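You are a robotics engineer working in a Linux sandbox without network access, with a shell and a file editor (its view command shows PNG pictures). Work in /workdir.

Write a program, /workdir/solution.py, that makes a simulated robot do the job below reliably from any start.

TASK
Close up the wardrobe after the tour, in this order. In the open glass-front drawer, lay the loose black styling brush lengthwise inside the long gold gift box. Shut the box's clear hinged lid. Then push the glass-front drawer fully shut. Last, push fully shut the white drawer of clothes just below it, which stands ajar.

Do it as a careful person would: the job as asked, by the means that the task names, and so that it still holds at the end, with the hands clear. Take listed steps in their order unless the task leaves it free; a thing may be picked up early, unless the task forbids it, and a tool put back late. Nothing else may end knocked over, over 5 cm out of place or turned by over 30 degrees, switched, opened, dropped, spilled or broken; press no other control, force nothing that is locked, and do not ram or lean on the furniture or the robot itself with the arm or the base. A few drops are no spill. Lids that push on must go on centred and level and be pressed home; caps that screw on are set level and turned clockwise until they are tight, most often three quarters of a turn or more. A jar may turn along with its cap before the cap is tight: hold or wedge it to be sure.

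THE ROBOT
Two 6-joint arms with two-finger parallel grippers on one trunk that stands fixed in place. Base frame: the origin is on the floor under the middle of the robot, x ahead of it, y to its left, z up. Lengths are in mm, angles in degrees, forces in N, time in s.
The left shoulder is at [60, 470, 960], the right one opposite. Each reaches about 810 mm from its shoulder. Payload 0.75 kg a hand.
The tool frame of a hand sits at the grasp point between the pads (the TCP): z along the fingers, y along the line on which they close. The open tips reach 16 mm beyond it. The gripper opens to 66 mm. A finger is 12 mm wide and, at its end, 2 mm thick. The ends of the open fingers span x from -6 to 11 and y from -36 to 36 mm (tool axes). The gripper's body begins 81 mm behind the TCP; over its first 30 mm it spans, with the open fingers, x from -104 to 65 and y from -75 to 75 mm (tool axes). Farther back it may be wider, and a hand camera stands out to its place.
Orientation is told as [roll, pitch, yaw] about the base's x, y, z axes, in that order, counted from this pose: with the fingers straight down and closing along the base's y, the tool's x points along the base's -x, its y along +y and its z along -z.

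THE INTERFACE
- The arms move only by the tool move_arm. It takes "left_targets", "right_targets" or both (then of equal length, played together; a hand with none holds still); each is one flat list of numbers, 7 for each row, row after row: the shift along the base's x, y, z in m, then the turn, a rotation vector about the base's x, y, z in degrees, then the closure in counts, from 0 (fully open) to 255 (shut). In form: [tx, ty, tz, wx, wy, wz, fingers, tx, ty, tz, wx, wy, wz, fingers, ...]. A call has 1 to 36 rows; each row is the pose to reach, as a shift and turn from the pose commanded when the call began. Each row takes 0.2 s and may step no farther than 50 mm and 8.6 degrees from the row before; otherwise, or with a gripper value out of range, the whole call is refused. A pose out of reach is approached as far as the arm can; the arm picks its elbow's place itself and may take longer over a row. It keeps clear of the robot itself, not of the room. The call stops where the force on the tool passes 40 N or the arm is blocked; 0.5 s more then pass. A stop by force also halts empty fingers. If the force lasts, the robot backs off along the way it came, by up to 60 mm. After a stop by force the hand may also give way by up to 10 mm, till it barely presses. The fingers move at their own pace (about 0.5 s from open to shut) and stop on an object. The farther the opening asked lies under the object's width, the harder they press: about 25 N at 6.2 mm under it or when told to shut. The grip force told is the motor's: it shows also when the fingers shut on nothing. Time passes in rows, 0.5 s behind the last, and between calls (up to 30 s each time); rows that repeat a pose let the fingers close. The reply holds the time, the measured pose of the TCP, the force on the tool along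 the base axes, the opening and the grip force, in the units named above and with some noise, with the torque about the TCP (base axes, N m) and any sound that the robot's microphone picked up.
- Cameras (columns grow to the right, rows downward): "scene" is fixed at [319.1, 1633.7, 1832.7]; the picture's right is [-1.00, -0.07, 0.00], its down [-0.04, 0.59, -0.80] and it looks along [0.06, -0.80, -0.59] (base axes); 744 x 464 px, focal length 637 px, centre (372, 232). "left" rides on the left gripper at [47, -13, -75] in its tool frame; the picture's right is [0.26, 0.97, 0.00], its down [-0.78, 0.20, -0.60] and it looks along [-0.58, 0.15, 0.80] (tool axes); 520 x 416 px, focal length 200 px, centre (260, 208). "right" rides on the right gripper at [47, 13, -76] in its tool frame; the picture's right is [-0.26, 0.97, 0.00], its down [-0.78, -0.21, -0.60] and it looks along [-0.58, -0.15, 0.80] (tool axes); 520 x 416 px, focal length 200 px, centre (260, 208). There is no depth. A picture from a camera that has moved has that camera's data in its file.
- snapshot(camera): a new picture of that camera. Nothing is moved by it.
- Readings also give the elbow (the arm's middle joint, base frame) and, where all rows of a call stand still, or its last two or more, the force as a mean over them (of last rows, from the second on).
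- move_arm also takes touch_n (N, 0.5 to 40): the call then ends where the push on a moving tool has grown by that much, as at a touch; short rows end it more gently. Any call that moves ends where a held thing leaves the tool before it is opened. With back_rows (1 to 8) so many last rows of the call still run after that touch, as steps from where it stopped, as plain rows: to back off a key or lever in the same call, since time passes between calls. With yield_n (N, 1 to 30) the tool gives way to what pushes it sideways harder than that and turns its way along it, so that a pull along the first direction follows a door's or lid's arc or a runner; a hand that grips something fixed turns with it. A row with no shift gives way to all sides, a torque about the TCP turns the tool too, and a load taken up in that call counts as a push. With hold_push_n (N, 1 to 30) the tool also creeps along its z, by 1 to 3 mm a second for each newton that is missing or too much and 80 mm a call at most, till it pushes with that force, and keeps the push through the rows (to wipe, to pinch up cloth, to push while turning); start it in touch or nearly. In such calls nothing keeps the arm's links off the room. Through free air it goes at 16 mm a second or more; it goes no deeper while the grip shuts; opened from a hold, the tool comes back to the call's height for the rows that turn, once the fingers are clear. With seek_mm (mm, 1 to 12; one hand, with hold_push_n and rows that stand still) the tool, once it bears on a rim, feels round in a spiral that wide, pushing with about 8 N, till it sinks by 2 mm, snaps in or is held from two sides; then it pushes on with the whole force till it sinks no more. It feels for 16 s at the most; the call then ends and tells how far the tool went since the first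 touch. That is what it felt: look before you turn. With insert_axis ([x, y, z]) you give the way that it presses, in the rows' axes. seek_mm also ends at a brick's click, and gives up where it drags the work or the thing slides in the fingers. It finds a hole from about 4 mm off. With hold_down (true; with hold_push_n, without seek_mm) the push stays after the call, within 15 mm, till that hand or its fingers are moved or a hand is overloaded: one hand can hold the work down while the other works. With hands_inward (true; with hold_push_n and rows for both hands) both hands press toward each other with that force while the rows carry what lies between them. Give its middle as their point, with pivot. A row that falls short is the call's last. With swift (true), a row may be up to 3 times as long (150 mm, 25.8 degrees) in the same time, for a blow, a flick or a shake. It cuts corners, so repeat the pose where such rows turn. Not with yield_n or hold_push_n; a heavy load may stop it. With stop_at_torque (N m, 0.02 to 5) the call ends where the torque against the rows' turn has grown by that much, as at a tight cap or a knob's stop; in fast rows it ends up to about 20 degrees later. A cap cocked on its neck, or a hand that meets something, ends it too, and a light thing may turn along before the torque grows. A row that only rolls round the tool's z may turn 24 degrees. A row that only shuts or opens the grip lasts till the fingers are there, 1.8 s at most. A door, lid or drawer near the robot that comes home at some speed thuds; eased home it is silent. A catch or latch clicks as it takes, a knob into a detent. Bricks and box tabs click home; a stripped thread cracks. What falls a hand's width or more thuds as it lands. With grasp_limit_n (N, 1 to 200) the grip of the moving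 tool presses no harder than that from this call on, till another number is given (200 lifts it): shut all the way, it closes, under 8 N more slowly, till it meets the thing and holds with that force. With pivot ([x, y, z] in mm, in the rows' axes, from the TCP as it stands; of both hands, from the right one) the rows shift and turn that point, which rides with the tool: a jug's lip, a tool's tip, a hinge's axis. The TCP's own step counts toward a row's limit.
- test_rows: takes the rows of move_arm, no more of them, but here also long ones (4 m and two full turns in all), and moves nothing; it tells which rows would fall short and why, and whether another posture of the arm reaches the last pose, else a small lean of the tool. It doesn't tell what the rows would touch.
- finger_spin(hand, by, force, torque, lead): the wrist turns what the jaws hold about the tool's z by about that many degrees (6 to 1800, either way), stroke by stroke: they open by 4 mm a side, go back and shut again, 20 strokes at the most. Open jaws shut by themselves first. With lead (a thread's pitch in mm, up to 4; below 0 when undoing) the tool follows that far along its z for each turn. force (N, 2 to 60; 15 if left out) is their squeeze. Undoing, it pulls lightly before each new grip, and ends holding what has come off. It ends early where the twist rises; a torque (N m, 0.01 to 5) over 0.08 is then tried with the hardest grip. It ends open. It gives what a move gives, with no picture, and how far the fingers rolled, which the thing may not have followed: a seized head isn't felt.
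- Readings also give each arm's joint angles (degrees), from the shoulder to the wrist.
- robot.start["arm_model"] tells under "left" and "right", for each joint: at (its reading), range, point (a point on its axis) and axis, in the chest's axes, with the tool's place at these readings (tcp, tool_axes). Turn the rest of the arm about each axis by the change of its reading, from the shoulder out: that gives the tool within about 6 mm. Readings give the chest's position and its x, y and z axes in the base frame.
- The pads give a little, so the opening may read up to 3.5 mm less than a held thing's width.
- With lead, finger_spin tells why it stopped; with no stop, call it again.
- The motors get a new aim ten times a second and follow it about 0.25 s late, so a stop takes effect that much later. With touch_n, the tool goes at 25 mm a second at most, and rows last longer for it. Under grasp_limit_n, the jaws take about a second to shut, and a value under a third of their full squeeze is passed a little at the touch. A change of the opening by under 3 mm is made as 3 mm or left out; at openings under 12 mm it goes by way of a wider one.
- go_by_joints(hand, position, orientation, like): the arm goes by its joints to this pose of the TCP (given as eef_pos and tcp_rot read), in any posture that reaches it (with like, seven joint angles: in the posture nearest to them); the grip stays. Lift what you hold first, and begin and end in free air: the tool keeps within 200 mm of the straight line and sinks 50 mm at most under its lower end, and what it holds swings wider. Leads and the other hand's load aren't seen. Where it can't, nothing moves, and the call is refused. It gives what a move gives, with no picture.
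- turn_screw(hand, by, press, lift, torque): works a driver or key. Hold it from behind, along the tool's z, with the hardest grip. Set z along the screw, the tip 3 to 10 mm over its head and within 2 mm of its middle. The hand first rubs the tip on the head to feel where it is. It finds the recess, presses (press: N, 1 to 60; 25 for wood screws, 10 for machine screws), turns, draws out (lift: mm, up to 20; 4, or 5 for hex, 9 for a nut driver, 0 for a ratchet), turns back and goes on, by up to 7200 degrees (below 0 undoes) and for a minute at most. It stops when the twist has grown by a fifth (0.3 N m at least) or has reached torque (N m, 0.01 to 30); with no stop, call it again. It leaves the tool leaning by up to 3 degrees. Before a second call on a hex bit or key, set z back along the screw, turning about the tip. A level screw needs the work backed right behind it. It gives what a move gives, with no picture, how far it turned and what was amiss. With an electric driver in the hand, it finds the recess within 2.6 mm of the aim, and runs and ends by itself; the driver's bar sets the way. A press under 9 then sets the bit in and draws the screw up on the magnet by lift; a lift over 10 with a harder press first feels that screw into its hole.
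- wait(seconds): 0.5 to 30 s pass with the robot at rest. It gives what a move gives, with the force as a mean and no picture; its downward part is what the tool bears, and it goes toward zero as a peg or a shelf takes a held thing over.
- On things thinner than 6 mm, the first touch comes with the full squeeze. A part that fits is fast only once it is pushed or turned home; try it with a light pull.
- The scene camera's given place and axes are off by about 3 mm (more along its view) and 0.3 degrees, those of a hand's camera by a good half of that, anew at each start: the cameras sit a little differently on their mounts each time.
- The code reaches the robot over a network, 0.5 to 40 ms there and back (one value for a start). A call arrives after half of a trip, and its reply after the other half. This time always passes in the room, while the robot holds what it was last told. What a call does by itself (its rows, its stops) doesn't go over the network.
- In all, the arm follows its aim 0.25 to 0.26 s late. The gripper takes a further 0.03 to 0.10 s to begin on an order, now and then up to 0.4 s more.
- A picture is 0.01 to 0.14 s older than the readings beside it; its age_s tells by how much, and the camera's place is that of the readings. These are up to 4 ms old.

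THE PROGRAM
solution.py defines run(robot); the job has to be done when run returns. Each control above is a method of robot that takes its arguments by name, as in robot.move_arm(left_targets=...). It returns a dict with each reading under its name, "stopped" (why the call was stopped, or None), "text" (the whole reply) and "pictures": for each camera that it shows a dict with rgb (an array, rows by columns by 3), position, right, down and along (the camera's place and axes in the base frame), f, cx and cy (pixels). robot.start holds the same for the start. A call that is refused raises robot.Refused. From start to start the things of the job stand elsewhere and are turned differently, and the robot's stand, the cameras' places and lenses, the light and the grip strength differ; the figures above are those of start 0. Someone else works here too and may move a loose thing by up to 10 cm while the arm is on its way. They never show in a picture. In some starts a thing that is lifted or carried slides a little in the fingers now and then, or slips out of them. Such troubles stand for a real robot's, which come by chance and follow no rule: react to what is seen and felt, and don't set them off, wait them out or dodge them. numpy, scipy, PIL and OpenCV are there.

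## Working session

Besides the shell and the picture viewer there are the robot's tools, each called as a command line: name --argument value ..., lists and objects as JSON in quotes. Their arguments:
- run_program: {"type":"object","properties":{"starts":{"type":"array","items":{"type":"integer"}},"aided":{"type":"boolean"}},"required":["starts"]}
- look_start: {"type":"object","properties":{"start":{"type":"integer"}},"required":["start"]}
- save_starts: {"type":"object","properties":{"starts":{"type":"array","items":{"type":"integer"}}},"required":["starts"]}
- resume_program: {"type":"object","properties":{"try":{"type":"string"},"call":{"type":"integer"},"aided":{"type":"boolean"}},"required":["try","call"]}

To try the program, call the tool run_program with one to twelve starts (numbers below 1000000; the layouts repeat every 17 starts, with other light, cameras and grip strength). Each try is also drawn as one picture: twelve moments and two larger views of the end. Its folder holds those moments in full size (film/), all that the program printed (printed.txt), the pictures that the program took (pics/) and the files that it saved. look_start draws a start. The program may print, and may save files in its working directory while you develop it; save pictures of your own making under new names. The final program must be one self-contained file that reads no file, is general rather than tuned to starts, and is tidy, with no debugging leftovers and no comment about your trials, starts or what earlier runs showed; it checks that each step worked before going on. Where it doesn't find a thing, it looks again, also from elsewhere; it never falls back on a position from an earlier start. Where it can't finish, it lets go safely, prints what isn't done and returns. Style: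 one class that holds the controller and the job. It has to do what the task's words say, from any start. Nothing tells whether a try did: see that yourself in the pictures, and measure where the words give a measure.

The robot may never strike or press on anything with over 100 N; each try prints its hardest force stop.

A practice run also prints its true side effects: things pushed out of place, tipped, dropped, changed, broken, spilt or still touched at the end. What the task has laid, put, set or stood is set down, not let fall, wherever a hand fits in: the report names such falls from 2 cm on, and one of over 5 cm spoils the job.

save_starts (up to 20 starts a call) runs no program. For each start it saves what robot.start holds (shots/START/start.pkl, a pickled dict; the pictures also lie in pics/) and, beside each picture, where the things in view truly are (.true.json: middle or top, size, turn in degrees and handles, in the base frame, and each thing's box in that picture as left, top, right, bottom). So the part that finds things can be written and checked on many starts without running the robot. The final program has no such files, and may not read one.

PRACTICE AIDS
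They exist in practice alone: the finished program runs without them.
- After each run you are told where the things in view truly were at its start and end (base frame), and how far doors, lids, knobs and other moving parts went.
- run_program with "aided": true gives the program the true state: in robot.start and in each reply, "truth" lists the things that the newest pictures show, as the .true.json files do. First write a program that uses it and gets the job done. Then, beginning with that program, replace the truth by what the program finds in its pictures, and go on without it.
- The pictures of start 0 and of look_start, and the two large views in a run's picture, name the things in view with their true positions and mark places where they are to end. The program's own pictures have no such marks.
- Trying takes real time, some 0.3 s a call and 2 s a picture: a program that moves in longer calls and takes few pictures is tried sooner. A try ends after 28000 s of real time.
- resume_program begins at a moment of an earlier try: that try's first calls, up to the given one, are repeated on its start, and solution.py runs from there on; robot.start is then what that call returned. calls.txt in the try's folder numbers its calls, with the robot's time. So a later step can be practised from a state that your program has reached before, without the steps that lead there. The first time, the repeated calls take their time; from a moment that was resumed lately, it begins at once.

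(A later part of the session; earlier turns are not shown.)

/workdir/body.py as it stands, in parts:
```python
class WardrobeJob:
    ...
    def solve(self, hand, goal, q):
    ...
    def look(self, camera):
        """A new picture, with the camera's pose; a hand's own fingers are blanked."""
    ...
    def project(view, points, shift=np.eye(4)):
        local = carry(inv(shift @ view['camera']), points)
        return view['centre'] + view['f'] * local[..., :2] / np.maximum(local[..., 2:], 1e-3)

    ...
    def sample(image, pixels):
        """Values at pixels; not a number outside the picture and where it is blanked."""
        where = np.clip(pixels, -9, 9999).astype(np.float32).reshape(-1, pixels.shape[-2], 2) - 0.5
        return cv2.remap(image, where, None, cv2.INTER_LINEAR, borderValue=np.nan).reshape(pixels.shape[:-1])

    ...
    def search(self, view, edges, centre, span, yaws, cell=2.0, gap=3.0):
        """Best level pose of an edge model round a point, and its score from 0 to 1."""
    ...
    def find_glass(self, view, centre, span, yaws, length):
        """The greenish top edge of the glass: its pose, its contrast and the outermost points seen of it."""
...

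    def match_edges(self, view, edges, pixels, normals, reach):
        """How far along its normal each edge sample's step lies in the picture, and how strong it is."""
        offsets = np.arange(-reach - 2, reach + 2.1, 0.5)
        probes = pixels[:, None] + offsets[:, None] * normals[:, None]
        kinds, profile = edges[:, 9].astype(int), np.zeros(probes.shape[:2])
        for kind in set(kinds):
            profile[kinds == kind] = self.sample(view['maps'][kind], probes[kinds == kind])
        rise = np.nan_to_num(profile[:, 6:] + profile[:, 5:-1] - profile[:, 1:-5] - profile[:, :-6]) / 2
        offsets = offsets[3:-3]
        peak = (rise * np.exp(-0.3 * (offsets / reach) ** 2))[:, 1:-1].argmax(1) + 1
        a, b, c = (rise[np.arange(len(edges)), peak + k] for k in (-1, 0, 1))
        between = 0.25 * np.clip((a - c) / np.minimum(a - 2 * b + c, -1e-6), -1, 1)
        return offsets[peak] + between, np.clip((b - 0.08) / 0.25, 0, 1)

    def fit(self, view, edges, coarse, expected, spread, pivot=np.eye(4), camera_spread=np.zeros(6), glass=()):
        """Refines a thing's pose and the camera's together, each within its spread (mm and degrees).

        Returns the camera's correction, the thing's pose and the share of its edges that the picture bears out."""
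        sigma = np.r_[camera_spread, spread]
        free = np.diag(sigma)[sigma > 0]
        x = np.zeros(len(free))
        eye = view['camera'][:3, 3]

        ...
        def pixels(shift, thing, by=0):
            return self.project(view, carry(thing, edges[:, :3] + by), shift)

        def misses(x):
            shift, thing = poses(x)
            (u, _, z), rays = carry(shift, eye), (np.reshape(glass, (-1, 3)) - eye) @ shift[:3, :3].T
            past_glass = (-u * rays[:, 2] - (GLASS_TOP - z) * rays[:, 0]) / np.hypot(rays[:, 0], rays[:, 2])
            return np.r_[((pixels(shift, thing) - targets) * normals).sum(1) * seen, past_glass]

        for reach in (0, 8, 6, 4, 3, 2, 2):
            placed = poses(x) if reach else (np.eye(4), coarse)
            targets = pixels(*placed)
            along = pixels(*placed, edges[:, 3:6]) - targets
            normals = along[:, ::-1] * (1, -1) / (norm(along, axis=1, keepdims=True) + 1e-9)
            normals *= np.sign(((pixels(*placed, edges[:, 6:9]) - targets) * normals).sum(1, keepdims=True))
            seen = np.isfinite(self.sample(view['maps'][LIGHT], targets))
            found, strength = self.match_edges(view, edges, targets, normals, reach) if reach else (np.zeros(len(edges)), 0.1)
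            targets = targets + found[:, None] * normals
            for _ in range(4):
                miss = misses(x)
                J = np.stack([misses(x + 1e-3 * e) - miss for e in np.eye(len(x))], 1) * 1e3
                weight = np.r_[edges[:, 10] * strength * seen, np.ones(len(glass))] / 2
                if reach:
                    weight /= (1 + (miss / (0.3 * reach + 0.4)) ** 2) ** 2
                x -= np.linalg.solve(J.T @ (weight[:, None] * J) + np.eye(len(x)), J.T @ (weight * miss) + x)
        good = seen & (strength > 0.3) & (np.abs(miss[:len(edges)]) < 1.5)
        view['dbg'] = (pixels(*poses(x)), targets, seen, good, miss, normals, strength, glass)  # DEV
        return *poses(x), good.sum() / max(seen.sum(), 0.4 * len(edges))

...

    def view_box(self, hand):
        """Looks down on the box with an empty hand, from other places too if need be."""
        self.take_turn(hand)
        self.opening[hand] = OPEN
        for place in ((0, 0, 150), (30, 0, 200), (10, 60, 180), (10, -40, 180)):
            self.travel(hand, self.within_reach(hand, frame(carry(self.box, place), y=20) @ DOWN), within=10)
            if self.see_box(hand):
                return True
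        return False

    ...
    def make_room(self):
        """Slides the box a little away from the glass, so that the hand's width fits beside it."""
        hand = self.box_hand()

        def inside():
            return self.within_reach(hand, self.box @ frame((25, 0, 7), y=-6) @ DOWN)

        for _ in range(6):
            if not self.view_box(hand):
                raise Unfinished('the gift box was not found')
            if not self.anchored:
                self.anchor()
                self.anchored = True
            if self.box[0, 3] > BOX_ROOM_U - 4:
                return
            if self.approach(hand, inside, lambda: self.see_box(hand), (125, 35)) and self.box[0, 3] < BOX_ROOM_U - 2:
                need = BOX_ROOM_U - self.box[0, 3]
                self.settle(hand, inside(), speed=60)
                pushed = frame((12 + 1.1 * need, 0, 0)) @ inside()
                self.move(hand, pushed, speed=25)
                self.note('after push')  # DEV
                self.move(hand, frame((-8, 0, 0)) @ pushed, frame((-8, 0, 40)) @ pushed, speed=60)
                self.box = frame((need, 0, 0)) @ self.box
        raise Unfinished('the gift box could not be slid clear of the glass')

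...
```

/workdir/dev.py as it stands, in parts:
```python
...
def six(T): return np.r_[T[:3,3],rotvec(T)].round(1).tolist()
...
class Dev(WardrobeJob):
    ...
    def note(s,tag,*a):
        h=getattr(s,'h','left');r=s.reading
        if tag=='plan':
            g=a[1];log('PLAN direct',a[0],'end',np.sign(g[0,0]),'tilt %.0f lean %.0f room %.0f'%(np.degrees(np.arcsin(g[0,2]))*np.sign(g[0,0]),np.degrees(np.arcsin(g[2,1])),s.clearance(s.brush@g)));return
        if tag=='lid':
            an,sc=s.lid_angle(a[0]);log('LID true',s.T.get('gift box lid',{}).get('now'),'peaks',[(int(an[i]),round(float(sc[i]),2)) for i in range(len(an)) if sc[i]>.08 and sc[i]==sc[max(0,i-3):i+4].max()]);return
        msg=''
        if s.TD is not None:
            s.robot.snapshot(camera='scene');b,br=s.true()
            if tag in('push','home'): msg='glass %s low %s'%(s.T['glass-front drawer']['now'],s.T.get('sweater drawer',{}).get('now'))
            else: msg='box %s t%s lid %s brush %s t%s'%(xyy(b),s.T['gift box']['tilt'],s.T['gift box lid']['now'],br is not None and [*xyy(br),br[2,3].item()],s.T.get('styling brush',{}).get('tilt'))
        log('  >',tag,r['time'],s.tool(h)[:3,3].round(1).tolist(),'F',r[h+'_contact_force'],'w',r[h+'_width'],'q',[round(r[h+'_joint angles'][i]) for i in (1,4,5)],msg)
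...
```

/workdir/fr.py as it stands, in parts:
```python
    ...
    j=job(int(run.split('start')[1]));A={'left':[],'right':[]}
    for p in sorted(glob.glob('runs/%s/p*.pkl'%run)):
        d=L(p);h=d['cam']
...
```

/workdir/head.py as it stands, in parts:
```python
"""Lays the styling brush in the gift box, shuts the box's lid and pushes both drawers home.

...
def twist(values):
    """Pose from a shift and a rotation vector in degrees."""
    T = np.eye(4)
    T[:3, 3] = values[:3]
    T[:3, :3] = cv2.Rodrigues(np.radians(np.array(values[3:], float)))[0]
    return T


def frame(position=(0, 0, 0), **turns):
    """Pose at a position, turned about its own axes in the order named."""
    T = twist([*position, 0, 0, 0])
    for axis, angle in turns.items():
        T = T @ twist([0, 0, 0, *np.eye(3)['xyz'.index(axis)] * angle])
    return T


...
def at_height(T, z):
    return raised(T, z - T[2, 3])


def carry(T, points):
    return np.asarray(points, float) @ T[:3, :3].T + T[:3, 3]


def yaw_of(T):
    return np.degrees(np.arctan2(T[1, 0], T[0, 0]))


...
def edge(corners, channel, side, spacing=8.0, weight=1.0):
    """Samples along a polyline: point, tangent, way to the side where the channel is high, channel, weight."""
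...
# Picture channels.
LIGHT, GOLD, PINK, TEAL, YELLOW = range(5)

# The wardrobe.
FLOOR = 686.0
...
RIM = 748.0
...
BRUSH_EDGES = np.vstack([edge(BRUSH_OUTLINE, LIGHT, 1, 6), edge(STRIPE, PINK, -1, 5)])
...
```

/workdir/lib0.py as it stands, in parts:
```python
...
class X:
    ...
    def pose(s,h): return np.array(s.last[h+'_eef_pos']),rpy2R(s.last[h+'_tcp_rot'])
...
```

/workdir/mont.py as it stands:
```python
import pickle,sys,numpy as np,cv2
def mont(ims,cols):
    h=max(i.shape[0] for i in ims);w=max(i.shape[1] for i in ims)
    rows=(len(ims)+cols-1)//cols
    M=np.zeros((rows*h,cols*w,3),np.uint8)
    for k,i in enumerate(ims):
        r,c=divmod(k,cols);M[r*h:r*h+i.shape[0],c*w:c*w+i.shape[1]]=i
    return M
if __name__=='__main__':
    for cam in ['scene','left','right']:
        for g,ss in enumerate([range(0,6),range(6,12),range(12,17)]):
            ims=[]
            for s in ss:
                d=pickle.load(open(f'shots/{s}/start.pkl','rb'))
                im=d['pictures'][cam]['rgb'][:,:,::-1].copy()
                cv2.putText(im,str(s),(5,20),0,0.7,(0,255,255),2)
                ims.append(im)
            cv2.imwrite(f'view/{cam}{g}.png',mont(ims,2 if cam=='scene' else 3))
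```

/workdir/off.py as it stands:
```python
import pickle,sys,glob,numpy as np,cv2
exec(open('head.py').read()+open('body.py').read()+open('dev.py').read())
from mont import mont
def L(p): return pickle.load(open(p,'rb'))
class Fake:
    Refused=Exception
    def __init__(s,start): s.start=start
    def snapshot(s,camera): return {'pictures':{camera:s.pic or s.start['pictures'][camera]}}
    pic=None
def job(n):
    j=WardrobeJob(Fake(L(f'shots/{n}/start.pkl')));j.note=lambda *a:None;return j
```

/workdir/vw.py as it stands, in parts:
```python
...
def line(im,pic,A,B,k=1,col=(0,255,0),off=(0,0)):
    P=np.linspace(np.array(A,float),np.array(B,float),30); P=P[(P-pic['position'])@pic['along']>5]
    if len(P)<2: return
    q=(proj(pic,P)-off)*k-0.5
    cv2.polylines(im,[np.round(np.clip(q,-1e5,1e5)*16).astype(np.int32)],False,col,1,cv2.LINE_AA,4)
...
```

View /workdir/v.png

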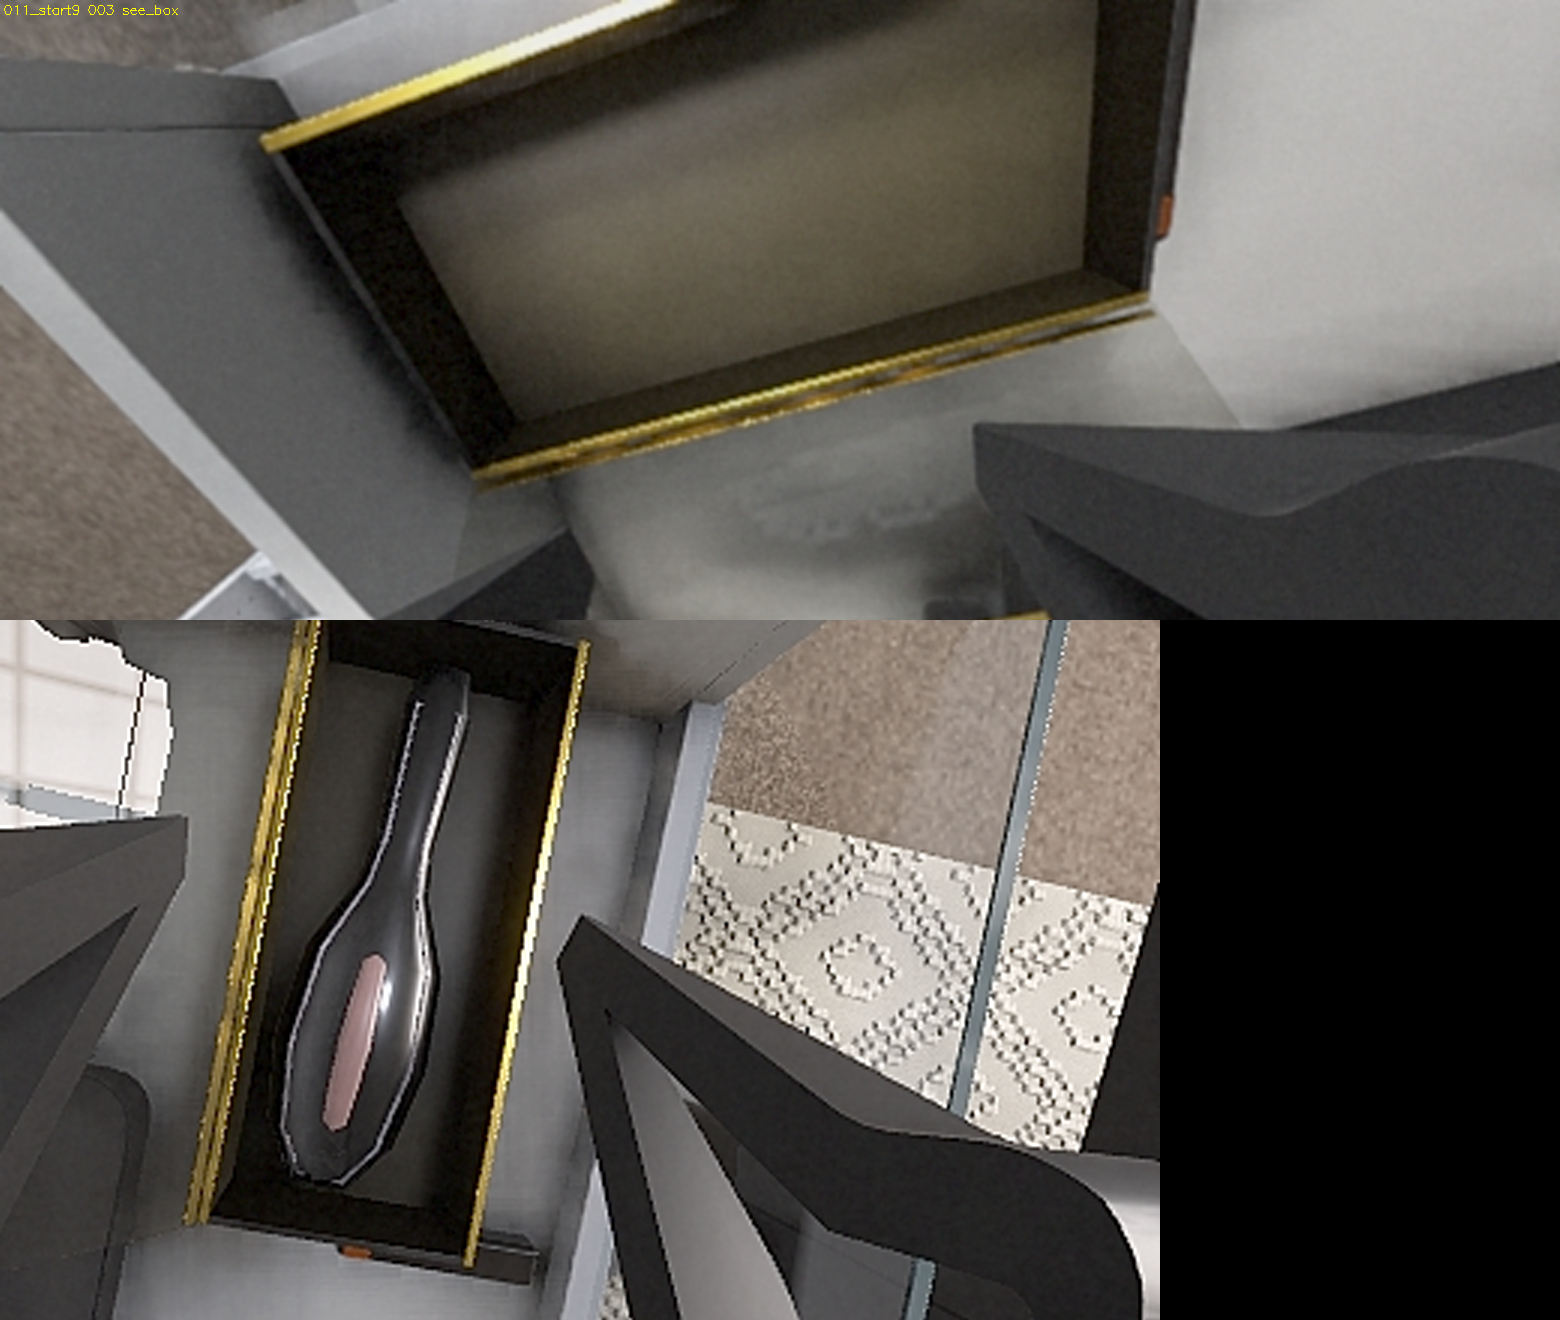

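```bash
cd /workdir && python - <<'EOF'
s=open('body.py').read()
i=s.index("    def match_edges(");k=s.index("    def fit(")
s=s[:i]+'''    def sample_edges(self, view, edges, pixels):
        """Each edge sample's own channel at its pixels, which lie along the last axis but one."""
        kinds, values = edges[:, 9].astype(int), np.zeros(pixels.shape[:-1])
        for kind in set(kinds):
            values[..., kinds == kind] = self.sample(view['maps'][kind], pixels[..., kinds == kind, :])
        return values

    def shake(self, view, edges, pose, spread):
        """Tries poses round a rough one, in an ever smaller cloud, and returns the one that matches best."""
        random = np.random.default_rng(0)
        pixel = norm(view['camera'][:3, 3] - pose[:3, 3]) / view['f']
        middle, cloud = np.zeros(6), np.diag(spread)
        for gap in (5, 4, 3, 3, 2.5, 2):
            sides = edges[:, :3] + np.array([1, -1])[:, None, None] * gap * pixel * edges[:, 6:9]
            steps = middle + random.standard_normal((700, len(cloud))) @ cloud
            points = sides + steps[:, None, None, :3] + np.cross(np.radians(steps[:, None, None, 3:]), sides)
            high, low = self.sample_edges(view, edges, self.project(view, carry(pose, points))).transpose(1, 0, 2)
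            contrast = np.clip(high - low, -0.3, 0.5)
            seen = np.maximum(np.isfinite(contrast) @ edges[:, 10], 0.3 * edges[:, 10].sum())
            score = np.nan_to_num(contrast) @ edges[:, 10] / seen - 0.003 * ((steps / spread) ** 2).sum(1)
            best = steps[np.argsort(-score)[:25]]
            middle, cloud = best.mean(0), (best - best.mean(0)) * 0.25
        return pose @ twist(middle)

    def match_edges(self, view, edges, pixels, normals, reach):
        """How far along its normal each edge sample's step lies in the picture, and how strong it is."""
        offsets = np.arange(-reach - 2, reach + 2.1, 0.5)
        profile = self.sample_edges(view, edges, pixels + offsets[:, None, None] * normals).T
        rise = np.nan_to_num(profile[:, 6:] + profile[:, 5:-1] - profile[:, 1:-5] - profile[:, :-6]) / 2
        offsets = offsets[3:-3]
        peak = (rise * np.exp(-0.3 * (offsets / reach) ** 2))[:, 1:-1].argmax(1) + 1
        a, b, c = (rise[np.arange(len(edges)), peak + k] for k in (-1, 0, 1))
        between = 0.25 * np.clip((a - c) / np.minimum(a - 2 * b + c, -1e-6), -1, 1)
        return offsets[peak] + between + EDGE_BIAS[edges[:, 9].astype(int)], np.clip((b - 0.08) / 0.25, 0, 1)

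'''+s[k:]
s=s.replace("for reach in (0, 8, 6, 4, 3, 2, 2):","for reach in (0, 6, 4, 3, 2, 2):").replace("(0.3 * reach + 0.4)","(0.6 * reach)")
open('body.py','w').write(s)
h=open('head.py').read()
h=h.replace("LIGHT, GOLD, PINK, TEAL, YELLOW = range(5)\n","LIGHT, GOLD, PINK, TEAL, YELLOW = range(5)\nEDGE_BIAS = np.array([0.0, 0.0, 0.0, 0.0, 0.0])\n")
open('head.py','w').write(h)
EOF
cat > hz.py <<'EOF'
from off import *
import time
np.set_printoptions(precision=1,suppress=True,linewidth=200)
_J={}
def load(p):
    d=L(p);n=int(p.split('start')[1].split('/')[0])
    if n%17 not in _J: _J[n%17]=job(n%17)
    j=_J[n%17];j.reading=d['reading'];j.robot.pic=d['pic']
    for k,v in d['state'].items(): setattr(j,k,dict(v) if isinstance(v,dict) else v)
    T=d['T'];b=T['gift box'];r=T.get('styling brush')
    d['box']=inv(d['TD'])@frame([*b['centre'][:2],RIM],z=b['yaw']%180-90);d['brush']=r and inv(d['TD'])@frame(r['centre'],z=r['yaw'])
    d['name']=p.split('/')[1].replace('_start','_')+'_'+p[-7:-4]
    return j,d
def files(pat,caller):
    for p in sorted(glob.glob('runs/%s/p*.pkl'%pat)):
        d=L(p)
        if d['caller'] in caller and d['cam']!='scene': yield p
def overlay(d,dbgs,text=''):
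    im=np.ascontiguousarray(d['pic']['rgb'][:,:,::-1]);im=((im/255.)**0.7*255).astype(np.uint8)
    for c in dbgs:
        for p,s,g in zip(c[0],c[2],c[3]):
            if np.abs(p).max()<3000: cv2.circle(im,tuple(p.astype(int).tolist()),1,(0,255,0) if g else (0,0,255) if s else (255,128,0),-1)
    cv2.putText(im,d['name']+' '+text,(3,14),0,.45,(0,255,255),1);return im
EOF
cat > ba_box.py <<'EOF'
from hz import *
import off
rows=[]
def model(a=44,b=44,e=107,o=47): return np.vstack([edge([(-a,105,0),(-a,-105,0)],GOLD,1),edge([(b,-105,0),(b,105,0)],GOLD,1)]+[edge([(40*s,e*s,0),(-40*s,e*s,0)],LIGHT,1,10,0.5) for s in (-1,1)]+[edge([(x+s,109*s,0),(x-s,109*s,0)],GOLD,-1,weight=3) for x in (-45.5,46) for s in (-1,1)])
E=model()
for p in files('0[01][19]_*',('see_box','view_box')):
    j,d=load(p);h=d['cam']
    if d['T']['gift box lid']['now']<100 or d['T']['gift box']['tilt']>1: continue
    j.offset[h]=np.eye(4);v=j.look(h)
    c,sc=j.search(v,E,j.box[:3,3],(50,60),range(-9,10,3))
    t=time.time();c=j.shake(v,E,c,[4,4,9,3,3,2]);t=time.time()-t
    tool=j.tool(h)
    _,con,gl=j.find_glass(v,(0,v['camera'][1,3]),30,np.arange(-9,9.1),200)
    sh,th,share=j.fit(v,E,c,at_height(frame(c[:3,3],z=yaw_of(c)),RIM),[30,30,0,0,0,10],tool@frame((0,0,-150)),[6,6,6,2.5,2.5,2.5],gl if con>.02 else ())
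    px,tg,seen,good,miss=v['dbg'][:5];m=miss[:len(E)]
    grp=[slice(0,26),slice(26,52),slice(52,60),slice(60,68),slice(68,72)]
    print(d['name'],h[0],'z%d'%tool[2,3],'sh %.2f'%share,'gl %.3f'%con,'du %.1f'%(th[0,3]-d['box'][0,3]),np.array(six(inv(tool)@sh@tool)),' '.join('%d/%d:%.1f'%(good[g].sum(),seen[g].sum(),m[g][good[g]].mean() if good[g].any() else 0) for g in grp),'%.2f'%t)
EOF
python ba_box.py | head -70
```

```text
009_0_002 l z892 sh 0.93 gl 0.067 du 6.3 [ -3.7  -6.5 -10.2   2.7  -2.8   1. ] 26/26:0.2 19/19:0.5 4/4:-0.7 2/5:-0.9 1/2:0.4 0.10
009_0_003 l z867 sh 0.96 gl 0.002 du -11.5 [ 1.4 -0.6 -3.5  0.3  0.7  0. ] 11/11:0.3 26/26:0.1 5/5:0.3 6/8:-1.2 3/3:0.1 0.06
009_0_004 l z783 sh 0.86 gl 0.000 du -11.3 [ 1.1  0.  -1.5 -0.   0.5 -0. ] 5/7:0.1 15/17:0.0 3/4:0.6 7/7:-0.2 2/2:0.1 0.09
009_0_005 l z903 sh 0.86 gl 0.067 du 4.4 [-4.4  0.4 -7.3 -0.2 -1.8  1.7] 26/26:0.1 11/18:0.8 6/7:0.3 6/6:0.0 2/2:0.9 0.06
009_0_006 l z872 sh 0.98 gl 0.000 du -11.9 [ 1.8 -1.2 -4.3  0.5  0.9 -0. ] 11/12:0.2 26/26:0.1 5/5:0.4 8/8:-0.2 3/3:0.5 0.07
009_0_007 l z785 sh 0.92 gl 0.000 du -10.2 [ 0.5 -0.4 -2.2  0.1  0.3 -0. ] 6/7:0.2 15/17:0.0 5/5:0.8 8/8:-0.3 2/2:0.0 0.06
009_0_008 l z903 sh 0.89 gl 0.063 du 4.7 [-4.5  0.1 -7.  -0.  -2.2  1.6] 26/26:0.2 12/18:0.6 6/6:0.3 5/5:-0.0 2/2:0.6 0.06
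009_4_002 r z898 sh 0.93 gl 0.055 du 7.3 [  0.8   0.4 -13.5   0.2  -1.3  -0.1] 26/26:0.2 20/20:0.3 0/3:0.0 4/4:0.4 1/2:0.9 0.10
009_4_003 r z867 sh 0.96 gl 0.000 du 2.3 [-1.2 -0.8 -5.9  0.4 -0.3 -0. ] 12/12:0.4 26/26:0.1 8/8:0.4 5/6:0.1 2/3:0.9 0.10
009_4_004 r z781 sh 1.00 gl 0.000 du 1.2 [-2.3  0.2 -3.5 -0.2 -0.8  0. ] 23/23:0.0 12/12:0.1 6/6:0.1 6/6:-0.1 1/1:0.1 0.10
009_4_005 r z904 sh 0.91 gl 0.054 du 5.6 [  0.9   1.9 -12.4  -0.   -0.9  -0.1] 26/26:0.2 20/20:0.3 4/4:0.3 0/4:0.0 1/2:0.4 0.10
009_4_015 l z856 sh 0.90 gl 0.041 du 1.0 [ 9.  -3.5 -6.   0.3  2.7 -1.6] 23/26:0.4 26/26:0.3 8/8:-0.2 6/8:-1.2 2/4:0.4 0.12
009_4_016 r z889 sh 0.98 gl 0.051 du 5.6 [  1.7   1.7 -10.3  -0.1  -1.4  -0.1] 26/26:0.2 19/19:0.4 3/3:0.0 3/3:-1.1 1/2:0.7 0.11
009_5_002 r z898 sh 0.98 gl 0.054 du 4.1 [-2.   1.  -7.  -0.4 -2.1  1.8] 26/26:0.2 20/20:0.4 4/4:-0.5 4/4:-0.3 1/2:0.8 0.13
009_5_003 r z872 sh 1.00 gl 0.001 du 1.3 [-3.7 -2.5 -2.6  1.1 -1.5 -0. ] 11/11:0.3 26/26:0.2 8/8:0.2 5/5:-0.4 3/3:0.7 0.13
009_5_004 r z785 sh 1.00 gl 0.000 du -6.0 [ 1.2 -2.4 -1.   1.   0.5 -0.1] 9/9:0.2 14/14:0.3 7/7:-0.0 5/5:-0.2 2/2:0.2 0.11
009_5_005 r z902 sh 0.93 gl 0.043 du 3.5 [-2.8 -2.  -6.3  0.9 -1.5  1.4] 26/26:0.2 18/19:0.4 5/5:-1.0 6/7:-0.2 0/2:0.0 0.07
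009_5_006 r z869 sh 0.98 gl 0.000 du 4.1 [-4.7 -2.1 -3.   0.9 -1.8 -0.1] 14/14:0.2 26/26:0.2 8/8:0.2 6/6:-0.3 2/3:0.6 0.07
009_5_007 r z785 sh 0.81 gl 0.000 du 4.6 [-6.2 -2.3 -1.1  0.9 -2.4 -0.1] 10/10:0.0 13/13:0.1 3/8:-0.4 3/5:-1.0 1/1:-0.2 0.06
009_5_008 r z899 sh 0.91 gl 0.042 du 2.7 [-2.4 -2.8 -6.6  1.2 -1.3  1.3] 26/26:0.1 19/19:0.2 3/5:-1.4 5/6:0.0 0/2:0.0 0.06
009_5_030 l z841 sh 0.92 gl 0.061 du -7.4 [ 0.3  2.1 -2.2 -1.3 -0.8 -2.3] 21/26:0.4 26/26:0.2 8/8:-0.3 8/8:0.2 3/4:0.8 0.07
009_5_031 r z893 sh 0.89 gl 0.043 du 3.3 [-2.5 -3.5 -7.   1.4 -1.4  1.4] 26/26:0.2 18/18:0.2 0/5:0.0 6/6:0.2 1/2:0.4 0.06
011_0_002 l z892 sh 0.91 gl 0.067 du 5.3 [ -4.9  -5.  -11.8   2.1  -1.8   1. ] 26/26:0.2 19/19:0.3 0/4:0.0 5/5:-0.3 1/2:-0.0 0.07
011_0_003 l z864 sh 0.94 gl 0.002 du -13.4 [ 2.5 -0.  -3.1  0.1  1.1  0.1] 9/12:0.2 26/26:0.1 5/5:0.3 8/8:-0.9 3/3:0.1 0.06
011_0_004 l z783 sh 0.92 gl 0.000 du -11.0 [ 0.8  0.4 -1.5 -0.2  0.4 -0. ] 5/7:0.3 16/17:0.1 4/4:0.6 7/7:-0.3 2/2:0.1 0.06
011_0_005 l z902 sh 0.91 gl 0.063 du 5.3 [-4.3 -1.7 -8.   0.7 -2.3  1.5] 26/26:0.2 15/19:0.7 5/6:-0.0 5/5:-0.2 2/2:1.2 0.06
011_0_015 l z896 sh 0.98 gl 0.069 du 5.6 [-3.  -5.1 -8.4  2.1 -2.7  1.6] 26/26:0.2 20/20:0.4 3/3:-0.5 3/3:-0.0 1/2:0.6 0.06
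011_0_025 l z896 sh 0.94 gl 0.069 du 6.0 [-3.1 -6.1 -9.   2.5 -2.6  1.6] 26/26:0.2 20/20:0.3 3/3:-0.3 1/3:-1.3 1/2:0.3 0.07
011_0_036 l z782 sh 0.85 gl 0.000 du -10.5 [ 3.7 -2.3 -3.2  0.8  0.8  0.4] 15/17:0.1 14/14:0.0 0/0:0.0 4/8:-1.3 2/2:-0.2 0.07
011_0_037 l z852 sh 0.88 gl 0.055 du -2.9 [ 4.4 -9.1 -5.7  1.7  0.8 -1.8] 24/26:0.6 26/26:0.3 8/8:-0.2 4/8:-0.9 1/4:1.4 0.07
011_0_038 l z900 sh 1.00 gl 0.068 du 5.2 [-2.8 -3.8 -8.7  1.6 -2.6  1.7] 26/26:0.2 20/20:0.6 3/3:-0.2 3/3:-0.4 2/2:1.1 0.06
011_1_002 r z898 sh 0.80 gl 0.043 du 5.4 [ 2.1 -5.1 -4.2  2.1 -0.8 -0.8] 26/26:0.2 11/17:1.1 6/8:-0.7 4/5:-0.8 0/3:0.0 0.06
011_1_003 r z870 sh 0.94 gl 0.001 du 7.2 [-3.6 -8.2 -1.2  3.4 -1.4 -0.4] 9/9:0.2 26/26:0.2 8/8:0.0 4/5:-0.5 1/3:0.4 0.07
011_1_004 r z787 sh 0.84 gl 0.000 du 5.6 [-3.9 -8.2  0.4  3.3 -1.6 -0.4] 9/10:0.0 14/14:0.2 5/8:-0.3 2/4:-0.9 1/1:-0.0 0.06
011_1_005 r z901 sh 0.89 gl 0.028 du 6.6 [ 1.8 -4.6 -7.9  2.2 -0.6 -0.3] 26/26:0.1 19/19:0.2 0/4:0.0 4/5:0.7 2/3:1.0 0.07
011_1_016 l z789 sh 0.76 gl 0.000 du 14.6 [ 1.4 -4.5 -2.7  1.8 -0.1  1.1] 14/17:0.3 19/20:0.1 1/1:0.3 0/8:0.0 3/3:0.2 0.06
011_1_017 l z859 sh 0.96 gl 0.059 du 0.2 [ 2.6  1.5 -3.7 -0.5  0.2 -0.5] 26/26:0.2 26/26:0.1 7/8:-0.2 8/8:-0.5 2/4:0.0 0.06
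011_1_018 r z890 sh 0.91 gl 0.034 du 6.7 [ 1.2 -4.2 -8.9  2.2 -0.  -0.2] 26/26:0.1 19/19:0.2 0/3:0.0 4/5:-0.8 1/2:-0.2 0.06
011_14_002 r z897 sh 0.93 gl 0.056 du 3.7 [-0.3 -4.5 -7.8  1.9 -1.6  0.1] 26/26:0.3 19/19:0.5 4/6:-0.9 5/5:-0.1 1/3:1.0 0.10
011_14_003 r z867 sh 1.00 gl 0.000 du -1.7 [-1.  -3.8 -3.6  1.6 -0.3 -0.1] 11/11:0.3 26/26:0.2 8/8:0.6 5/5:-0.0 3/3:0.9 0.08
011_14_004 r z784 sh 0.89 gl 0.000 du 5.4 [-5.2 -2.2 -2.8  0.9 -2.  -0.2] 9/9:0.1 13/13:0.2 6/8:-0.5 3/5:-0.8 1/1:-0.2 0.07
011_14_005 r z901 sh 0.89 gl 0.039 du 4.8 [-1.4 -2.8 -8.9  1.2 -1.3  0.6] 26/26:0.1 19/19:0.2 0/4:0.0 5/5:-0.1 1/3:-0.0 0.06
011_14_030 l z794 sh 0.81 gl 0.000 du -7.7 [-0.5  2.5 -0.8 -1.1 -0.4 -0.7] 19/19:0.3 17/19:0.1 4/4:-0.7 1/8:1.2 2/3:0.1 0.08
011_14_031 l z868 sh 0.96 gl 0.073 du 2.1 [ 0.8 -3.5 -1.9  0.5 -0.2  0.4] 26/26:0.4 26/26:0.3 8/8:-0.5 8/8:-0.8 1/4:1.1 0.06
011_14_032 r z894 sh 0.93 gl 0.044 du 5.2 [-0.7 -1.8 -8.1  0.8 -1.6  0.8] 26/26:0.2 19/19:0.3 3/4:-1.0 4/4:-0.1 0/3:0.0 0.06
011_2_002 r z898 sh 0.90 gl 0.038 du 8.3 [  4.8  -3.2 -13.    1.4  -0.3   1.1] 26/26:0.2 12/18:1.0 8/8:0.6 4/4:0.1 3/3:0.6 0.08
011_2_003 r z864 sh 0.87 gl 0.000 du 0.3 [ 1.9 -3.7 -4.6  1.5  1.  -0.1] 6/6:0.3 26/26:0.1 7/8:-0.2 0/4:0.0 2/3:0.0 0.09
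011_2_004 r z780 sh 0.74 gl 0.000 du -5.4 [ 0.7  1.2 -0.3 -0.4  0.3  0.1] 0/2:0.0 17/18:-0.0 4/7:-0.0 1/2:0.1 1/2:-0.0 0.07
011_2_005 r z903 sh 0.98 gl 0.033 du 7.4 [  6.2   2.2 -12.3  -0.4  -0.8   0. ] 26/26:0.2 22/22:0.4 1/1:0.1 2/2:-0.6 1/2:0.6 0.09
011_2_027 l z791 sh 0.86 gl 0.000 du 5.0 [ 0.2 -5.2 -0.   2.1  0.   1.6] 16/16:-0.0 21/22:-0.0 7/7:0.4 1/8:1.3 3/3:0.4 0.07
011_2_028 l z861 sh 0.94 gl 0.060 du -1.2 [ 0.9 -2.7 -0.4  0.6  0.2  1.5] 26/26:0.1 26/26:0.1 8/8:0.4 4/8:0.5 4/4:0.6 0.08
011_2_029 r z889 sh 1.00 gl 0.019 du 18.0 [  0.8   5.2 -15.8  -0.8  -2.1  -0.9] 26/26:0.2 20/20:0.5 3/3:0.3 3/3:-1.1 2/2:0.3 0.08
011_2_030 r z896 sh 0.87 gl 0.000 du -5.8 [ 8.  10.  -7.3 -3.2  2.2 -0.5] 26/26:0.2 10/18:1.1 5/5:0.0 8/8:-0.4 3/3:0.1 0.08
011_3_002 r z898 sh 0.91 gl 0.053 du 2.7 [  7.6   1.5 -12.8  -0.5   0.7   2.8] 25/26:0.3 20/20:0.4 0/2:0.0 4/4:-0.1 1/3:1.2 0.07
011_3_003 r z865 sh 0.96 gl 0.000 du 8.5 [-0.5  0.8 -6.5 -0.4  0.1  0. ] 11/11:0.4 26/26:0.1 7/8:0.7 4/5:0.0 3/3:0.5 0.06
011_3_004 r z779 sh 1.00 gl 0.000 du 2.5 [ 2.4  1.2 -6.3 -0.6  1.2 -0. ] 9/9:0.1 12/12:0.1 8/8:-0.2 5/5:0.2 1/1:0.3 0.09
011_3_005 r z902 sh 0.93 gl 0.047 du 3.4 [  6.9   1.1 -13.1  -0.4   0.6   1.8] 26/26:0.2 21/21:0.3 0/3:0.0 5/5:0.2 1/2:1.4 0.09
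011_3_026 r z891 sh 0.97 gl 0.040 du 3.2 [  7.   -3.2 -10.2   1.4   0.5   2.5] 26/26:0.2 17/17:0.7 8/8:0.1 4/5:0.4 2/3:1.0 0.07
011_3_036 r z891 sh 0.93 gl 0.032 du 3.1 [  6.9  -3.3 -11.6   1.4   0.6   2.5] 26/26:0.2 15/16:0.6 8/8:0.2 3/5:0.1 2/3:0.7 0.08
011_3_047 l z781 sh 0.86 gl 0.000 du -5.2 [-4.9  6.2 -1.  -2.5 -2.2 -1.6] 15/18:0.1 9/9:0.0 0/0:0.0 6/8:-0.7 1/1:-0.5 0.10
011_3_048 l z854 sh 0.79 gl 0.065 du -1.1 [-3.4  1.5 -1.  -1.2 -1.6 -1.5] 18/26:0.6 26/26:0.2 8/8:-0.1 2/8:0.0 3/4:0.7 0.08
011_3_049 r z892 sh 0.80 gl 0.047 du -31.6 [ 7.  -0.1 -3.3  0.   1.9  1.7] 26/26:-0.1 9/18:-0.5 3/5:0.1 8/8:0.2 1/2:-1.3 0.06
011_3_050 r z898 sh 0.91 gl 0.054 du 4.3 [  8.2   2.  -11.7  -0.7   0.2   2.8] 25/25:0.1 21/21:0.2 0/4:0.0 1/1:1.1 1/2:0.1 0.06
011_9_002 r z897 sh 0.93 gl 0.059 du 6.5 [ 1.5 -0.4 -9.   0.4 -0.7  0.9] 26/26:0.1 20/20:0.2 0/3:0.0 3/4:0.9 2/2:0.3 0.06
011_9_003 r z866 sh 0.95 gl 0.001 du 7.6 [-3.   0.8 -3.5 -0.3 -1.1  0. ] 13/13:0.1 26/26:0.1 8/8:0.2 5/6:-0.3 1/3:0.3 0.07
011_9_004 r z785 sh 0.74 gl 0.000 du 4.5 [-3.6 -0.4 -1.5  0.1 -1.4 -0. ] 7/8:0.0 14/16:0.1 4/8:-0.2 2/5:-0.8 1/1:-0.1 0.06
011_9_005 r z893 sh 0.91 gl 0.056 du 5.7 [ 1.4  0.9 -8.7  0.4 -0.6  0.7] 26/26:0.2 19/19:0.2 0/4:0.0 4/4:0.3 1/2:0.7 0.07
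011_9_018 r z888 sh 0.93 gl 0.053 du 4.8 [ 2.3 -0.2 -8.1  0.6 -0.4  0.7] 26/26:0.1 19/19:0.2 0/3:0.0 4/4:0.3 1/2:1.1 0.06
011_9_030 r z891 sh 0.91 gl 0.049 du 5.9 [ 2.4 -1.  -7.6  0.6 -0.7  0.8] 26/26:0.1 19/19:0.2 0/3:0.0 4/4:0.5 1/3:0.7 0.06
011_9_031 r z872 sh 0.94 gl 0.000 du 2.1 [-0.3 -0.7 -2.1  0.3 -0.  -0. ] 10/10:0.2 26/26:0.1 8/8:0.5 2/5:0.3 3/3:0.8 0.07
```

```bash
cd /workdir && cat > ba.py <<'EOF'
from hz import *
def bundle(obs,model,p0,sig,names,sz=4.):
    """obs: view, pose, targets, normals, weight, nominal level pose. Per-picture 6-dof, shared shape."""
    p=np.array(p0,float);X=[np.zeros(6) for _ in obs]
    for it in range(5):
        H=np.diag(1/np.array(sig,float)**2);g=H@(p-p0);keep=[];tot=0;cnt=0
        Ms=[model(p+1e-2*e) for e in np.eye(len(p))];M=model(p)
        for o,x in zip(obs,X):
            def res(x,M):
                T=o['pose']@twist(x);E,b=M
                r=(((WardrobeJob.project(o['view'],carry(T,E))-o['tg'])*o['n']).sum(1)-b)
                up=T[:3,2];return np.r_[r,(T[2,3]-o['z'])/sz,np.degrees(up[0])/2.5,np.degrees(up[1])/2.5]
            r=res(x,M);w=np.r_[o['w']/(1+(r[:-3]/1.2)**2)**2/2,1,1,1]
            A=np.stack([res(x+1e-2*e,M)-r for e in np.eye(6)],1)*100;B=np.stack([res(x,m)-r for m in Ms],1)*100
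            Hi=inv(A.T@(w[:,None]*A)+1e-3*np.eye(6));C=A.T@(w[:,None]*B);ga=A.T@(w*r)
            H+=B.T@(w[:,None]*B)-C.T@Hi@C;g+=B.T@(w*r)-C.T@Hi@ga;keep.append((Hi,C,ga));tot+=(o['w']*np.minimum(r[:-3]**2,4)).sum();cnt+=o['w'].sum()
        dp=-np.linalg.solve(H,g);p+=dp
        for x,(Hi,C,ga) in zip(X,keep): x-=Hi@(ga+C@dp)
    print('rms %.2f'%np.sqrt(tot/cnt),' '.join('%s %.1f±%.1f'%t for t in zip(names,p,np.sqrt(np.diag(inv(H))))))
    return p,X
def observe(j,v,E,c,z):
    c=j.shake(v,E,c,[4,4,8,3,3,2])
    _,th,share=j.fit(v,E,c,c,[9,9,9,3,3,4])
    px,tg,seen,good,miss,n,st,_=v['dbg']
    return dict(view=dict(camera=v['camera'],f=v['f'],centre=v['centre']),pose=th,tg=tg,n=n,w=st*seen*(np.abs(miss)<3),z=z,share=share,dbg=v['dbg'])
EOF
cat > ba_box.py <<'EOF'
from ba import *
def edges(a=44,zr=-2,e=108,c=109,h=44):
    return np.vstack([edge([(-a,105,zr),(-a,-105,zr)],GOLD,1),edge([(h,-105,zr),(h,105,zr)],GOLD,1)]+[edge([(40*s,e*s,0),(-40*s,e*s,0)],LIGHT,1,10,0.5) for s in (-1,1)]+[edge([(x+s,c*s,0),(x-s,c*s,0)],GOLD,-1,weight=3) for x in (-45.5,46) for s in (-1,1)])
E=edges();obs=[]
for p in files('0[01][19]_*',('see_box','view_box')):
    j,d=load(p);h=d['cam']
    if d['T']['gift box lid']['now']<100 or d['T']['gift box']['tilt']>1: continue
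    j.offset[h]=np.eye(4);v=j.look(h)
    c,sc=j.search(v,E,j.box[:3,3],(50,60),range(-9,10,3))
    o=observe(j,v,E,c,RIM);o['name']=d['name'];o['tz']=j.tool(h)[2,3]
    if o['share']>.8: obs.append(o)
def model(p):
    E=edges(p[0],p[1],p[2],p[3],p[0]);return E[:,:3],np.where(E[:,9]==GOLD,p[4],p[5])
p,X=bundle(obs,model,[44,-2,108.5,109,.6,.6],[1,2,2,.3,1,1],'a zr e c bg bl'.split(),sz=8)
z=np.array([(o['tz'],(o['pose']@twist(x))[2,3]-RIM) for o,x in zip(obs,X)])
for a,b in((700,800),(800,880),(880,999)): m=(z[:,0]>a)&(z[:,0]<=b);print(a,m.sum(),z[m,1].mean(),z[m,1].std())
EOF
python ba_box.py
```

```text
rms 0.42 a 43.3±0.5 zr -0.2±0.9 e 106.7±0.6 c 108.6±0.3 bg 0.6±0.2 bl 0.7±0.6
700 16 0.010084262739987082 2.461951228646894
800 16 0.29745083448169396 2.353021914185991
880 39 -3.6551844261193938 3.681889985803052
```

```bash
cd /workdir && python - <<'EOF'
from hz import *
ims=[]
for p in ['runs/011_start2/p019.pkl','runs/011_start9/p021.pkl','runs/011_start9/p036.pkl','runs/011_start2/p008.pkl']:
    j,d=load(p);v=j.look('left');c,sc=j.search(v,BRUSH_EDGES,j.brush[:3,3],(30,30),range(0,360,5));c=j.shake(v,BRUSH_EDGES,c,[4,4,8,3,3,2])
    _,th,sh=j.fit(v,BRUSH_EDGES,c,c,[9,9,9,3,3,4])
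    im=((d['pic']['rgb'][:,:,::-1]/255.)**.6*255).astype(np.uint8)
    xs,ys=np.meshgrid(np.arange(-110,110,.15),np.arange(-35,35,.15))
    px=j.project(v,carry(th,np.stack([xs,ys,0*xs+10],-1))).astype(np.float32)-.5
    r=cv2.remap(im,px,None,cv2.INTER_CUBIC)[50:-50]
    for x in range(-100,101,20): cv2.line(r,(int((x+110)/.15),0),(int((x+110)/.15),10),(0,0,255),2)
    ims.append(r);print(sh,carry(inv(th),v['camera'][:3,3]))
cv2.imwrite('v.png',np.vstack(ims))
EOF
```

```text
0.8785046728971962 [-26.   14.4 145. ]
0.875 [-19.9 -23.4 141.6]
0.8762886597938144 [ -8.3   6.2 149.6]
0.8041237113402062 [-72.9 -12.5 127.7]
```

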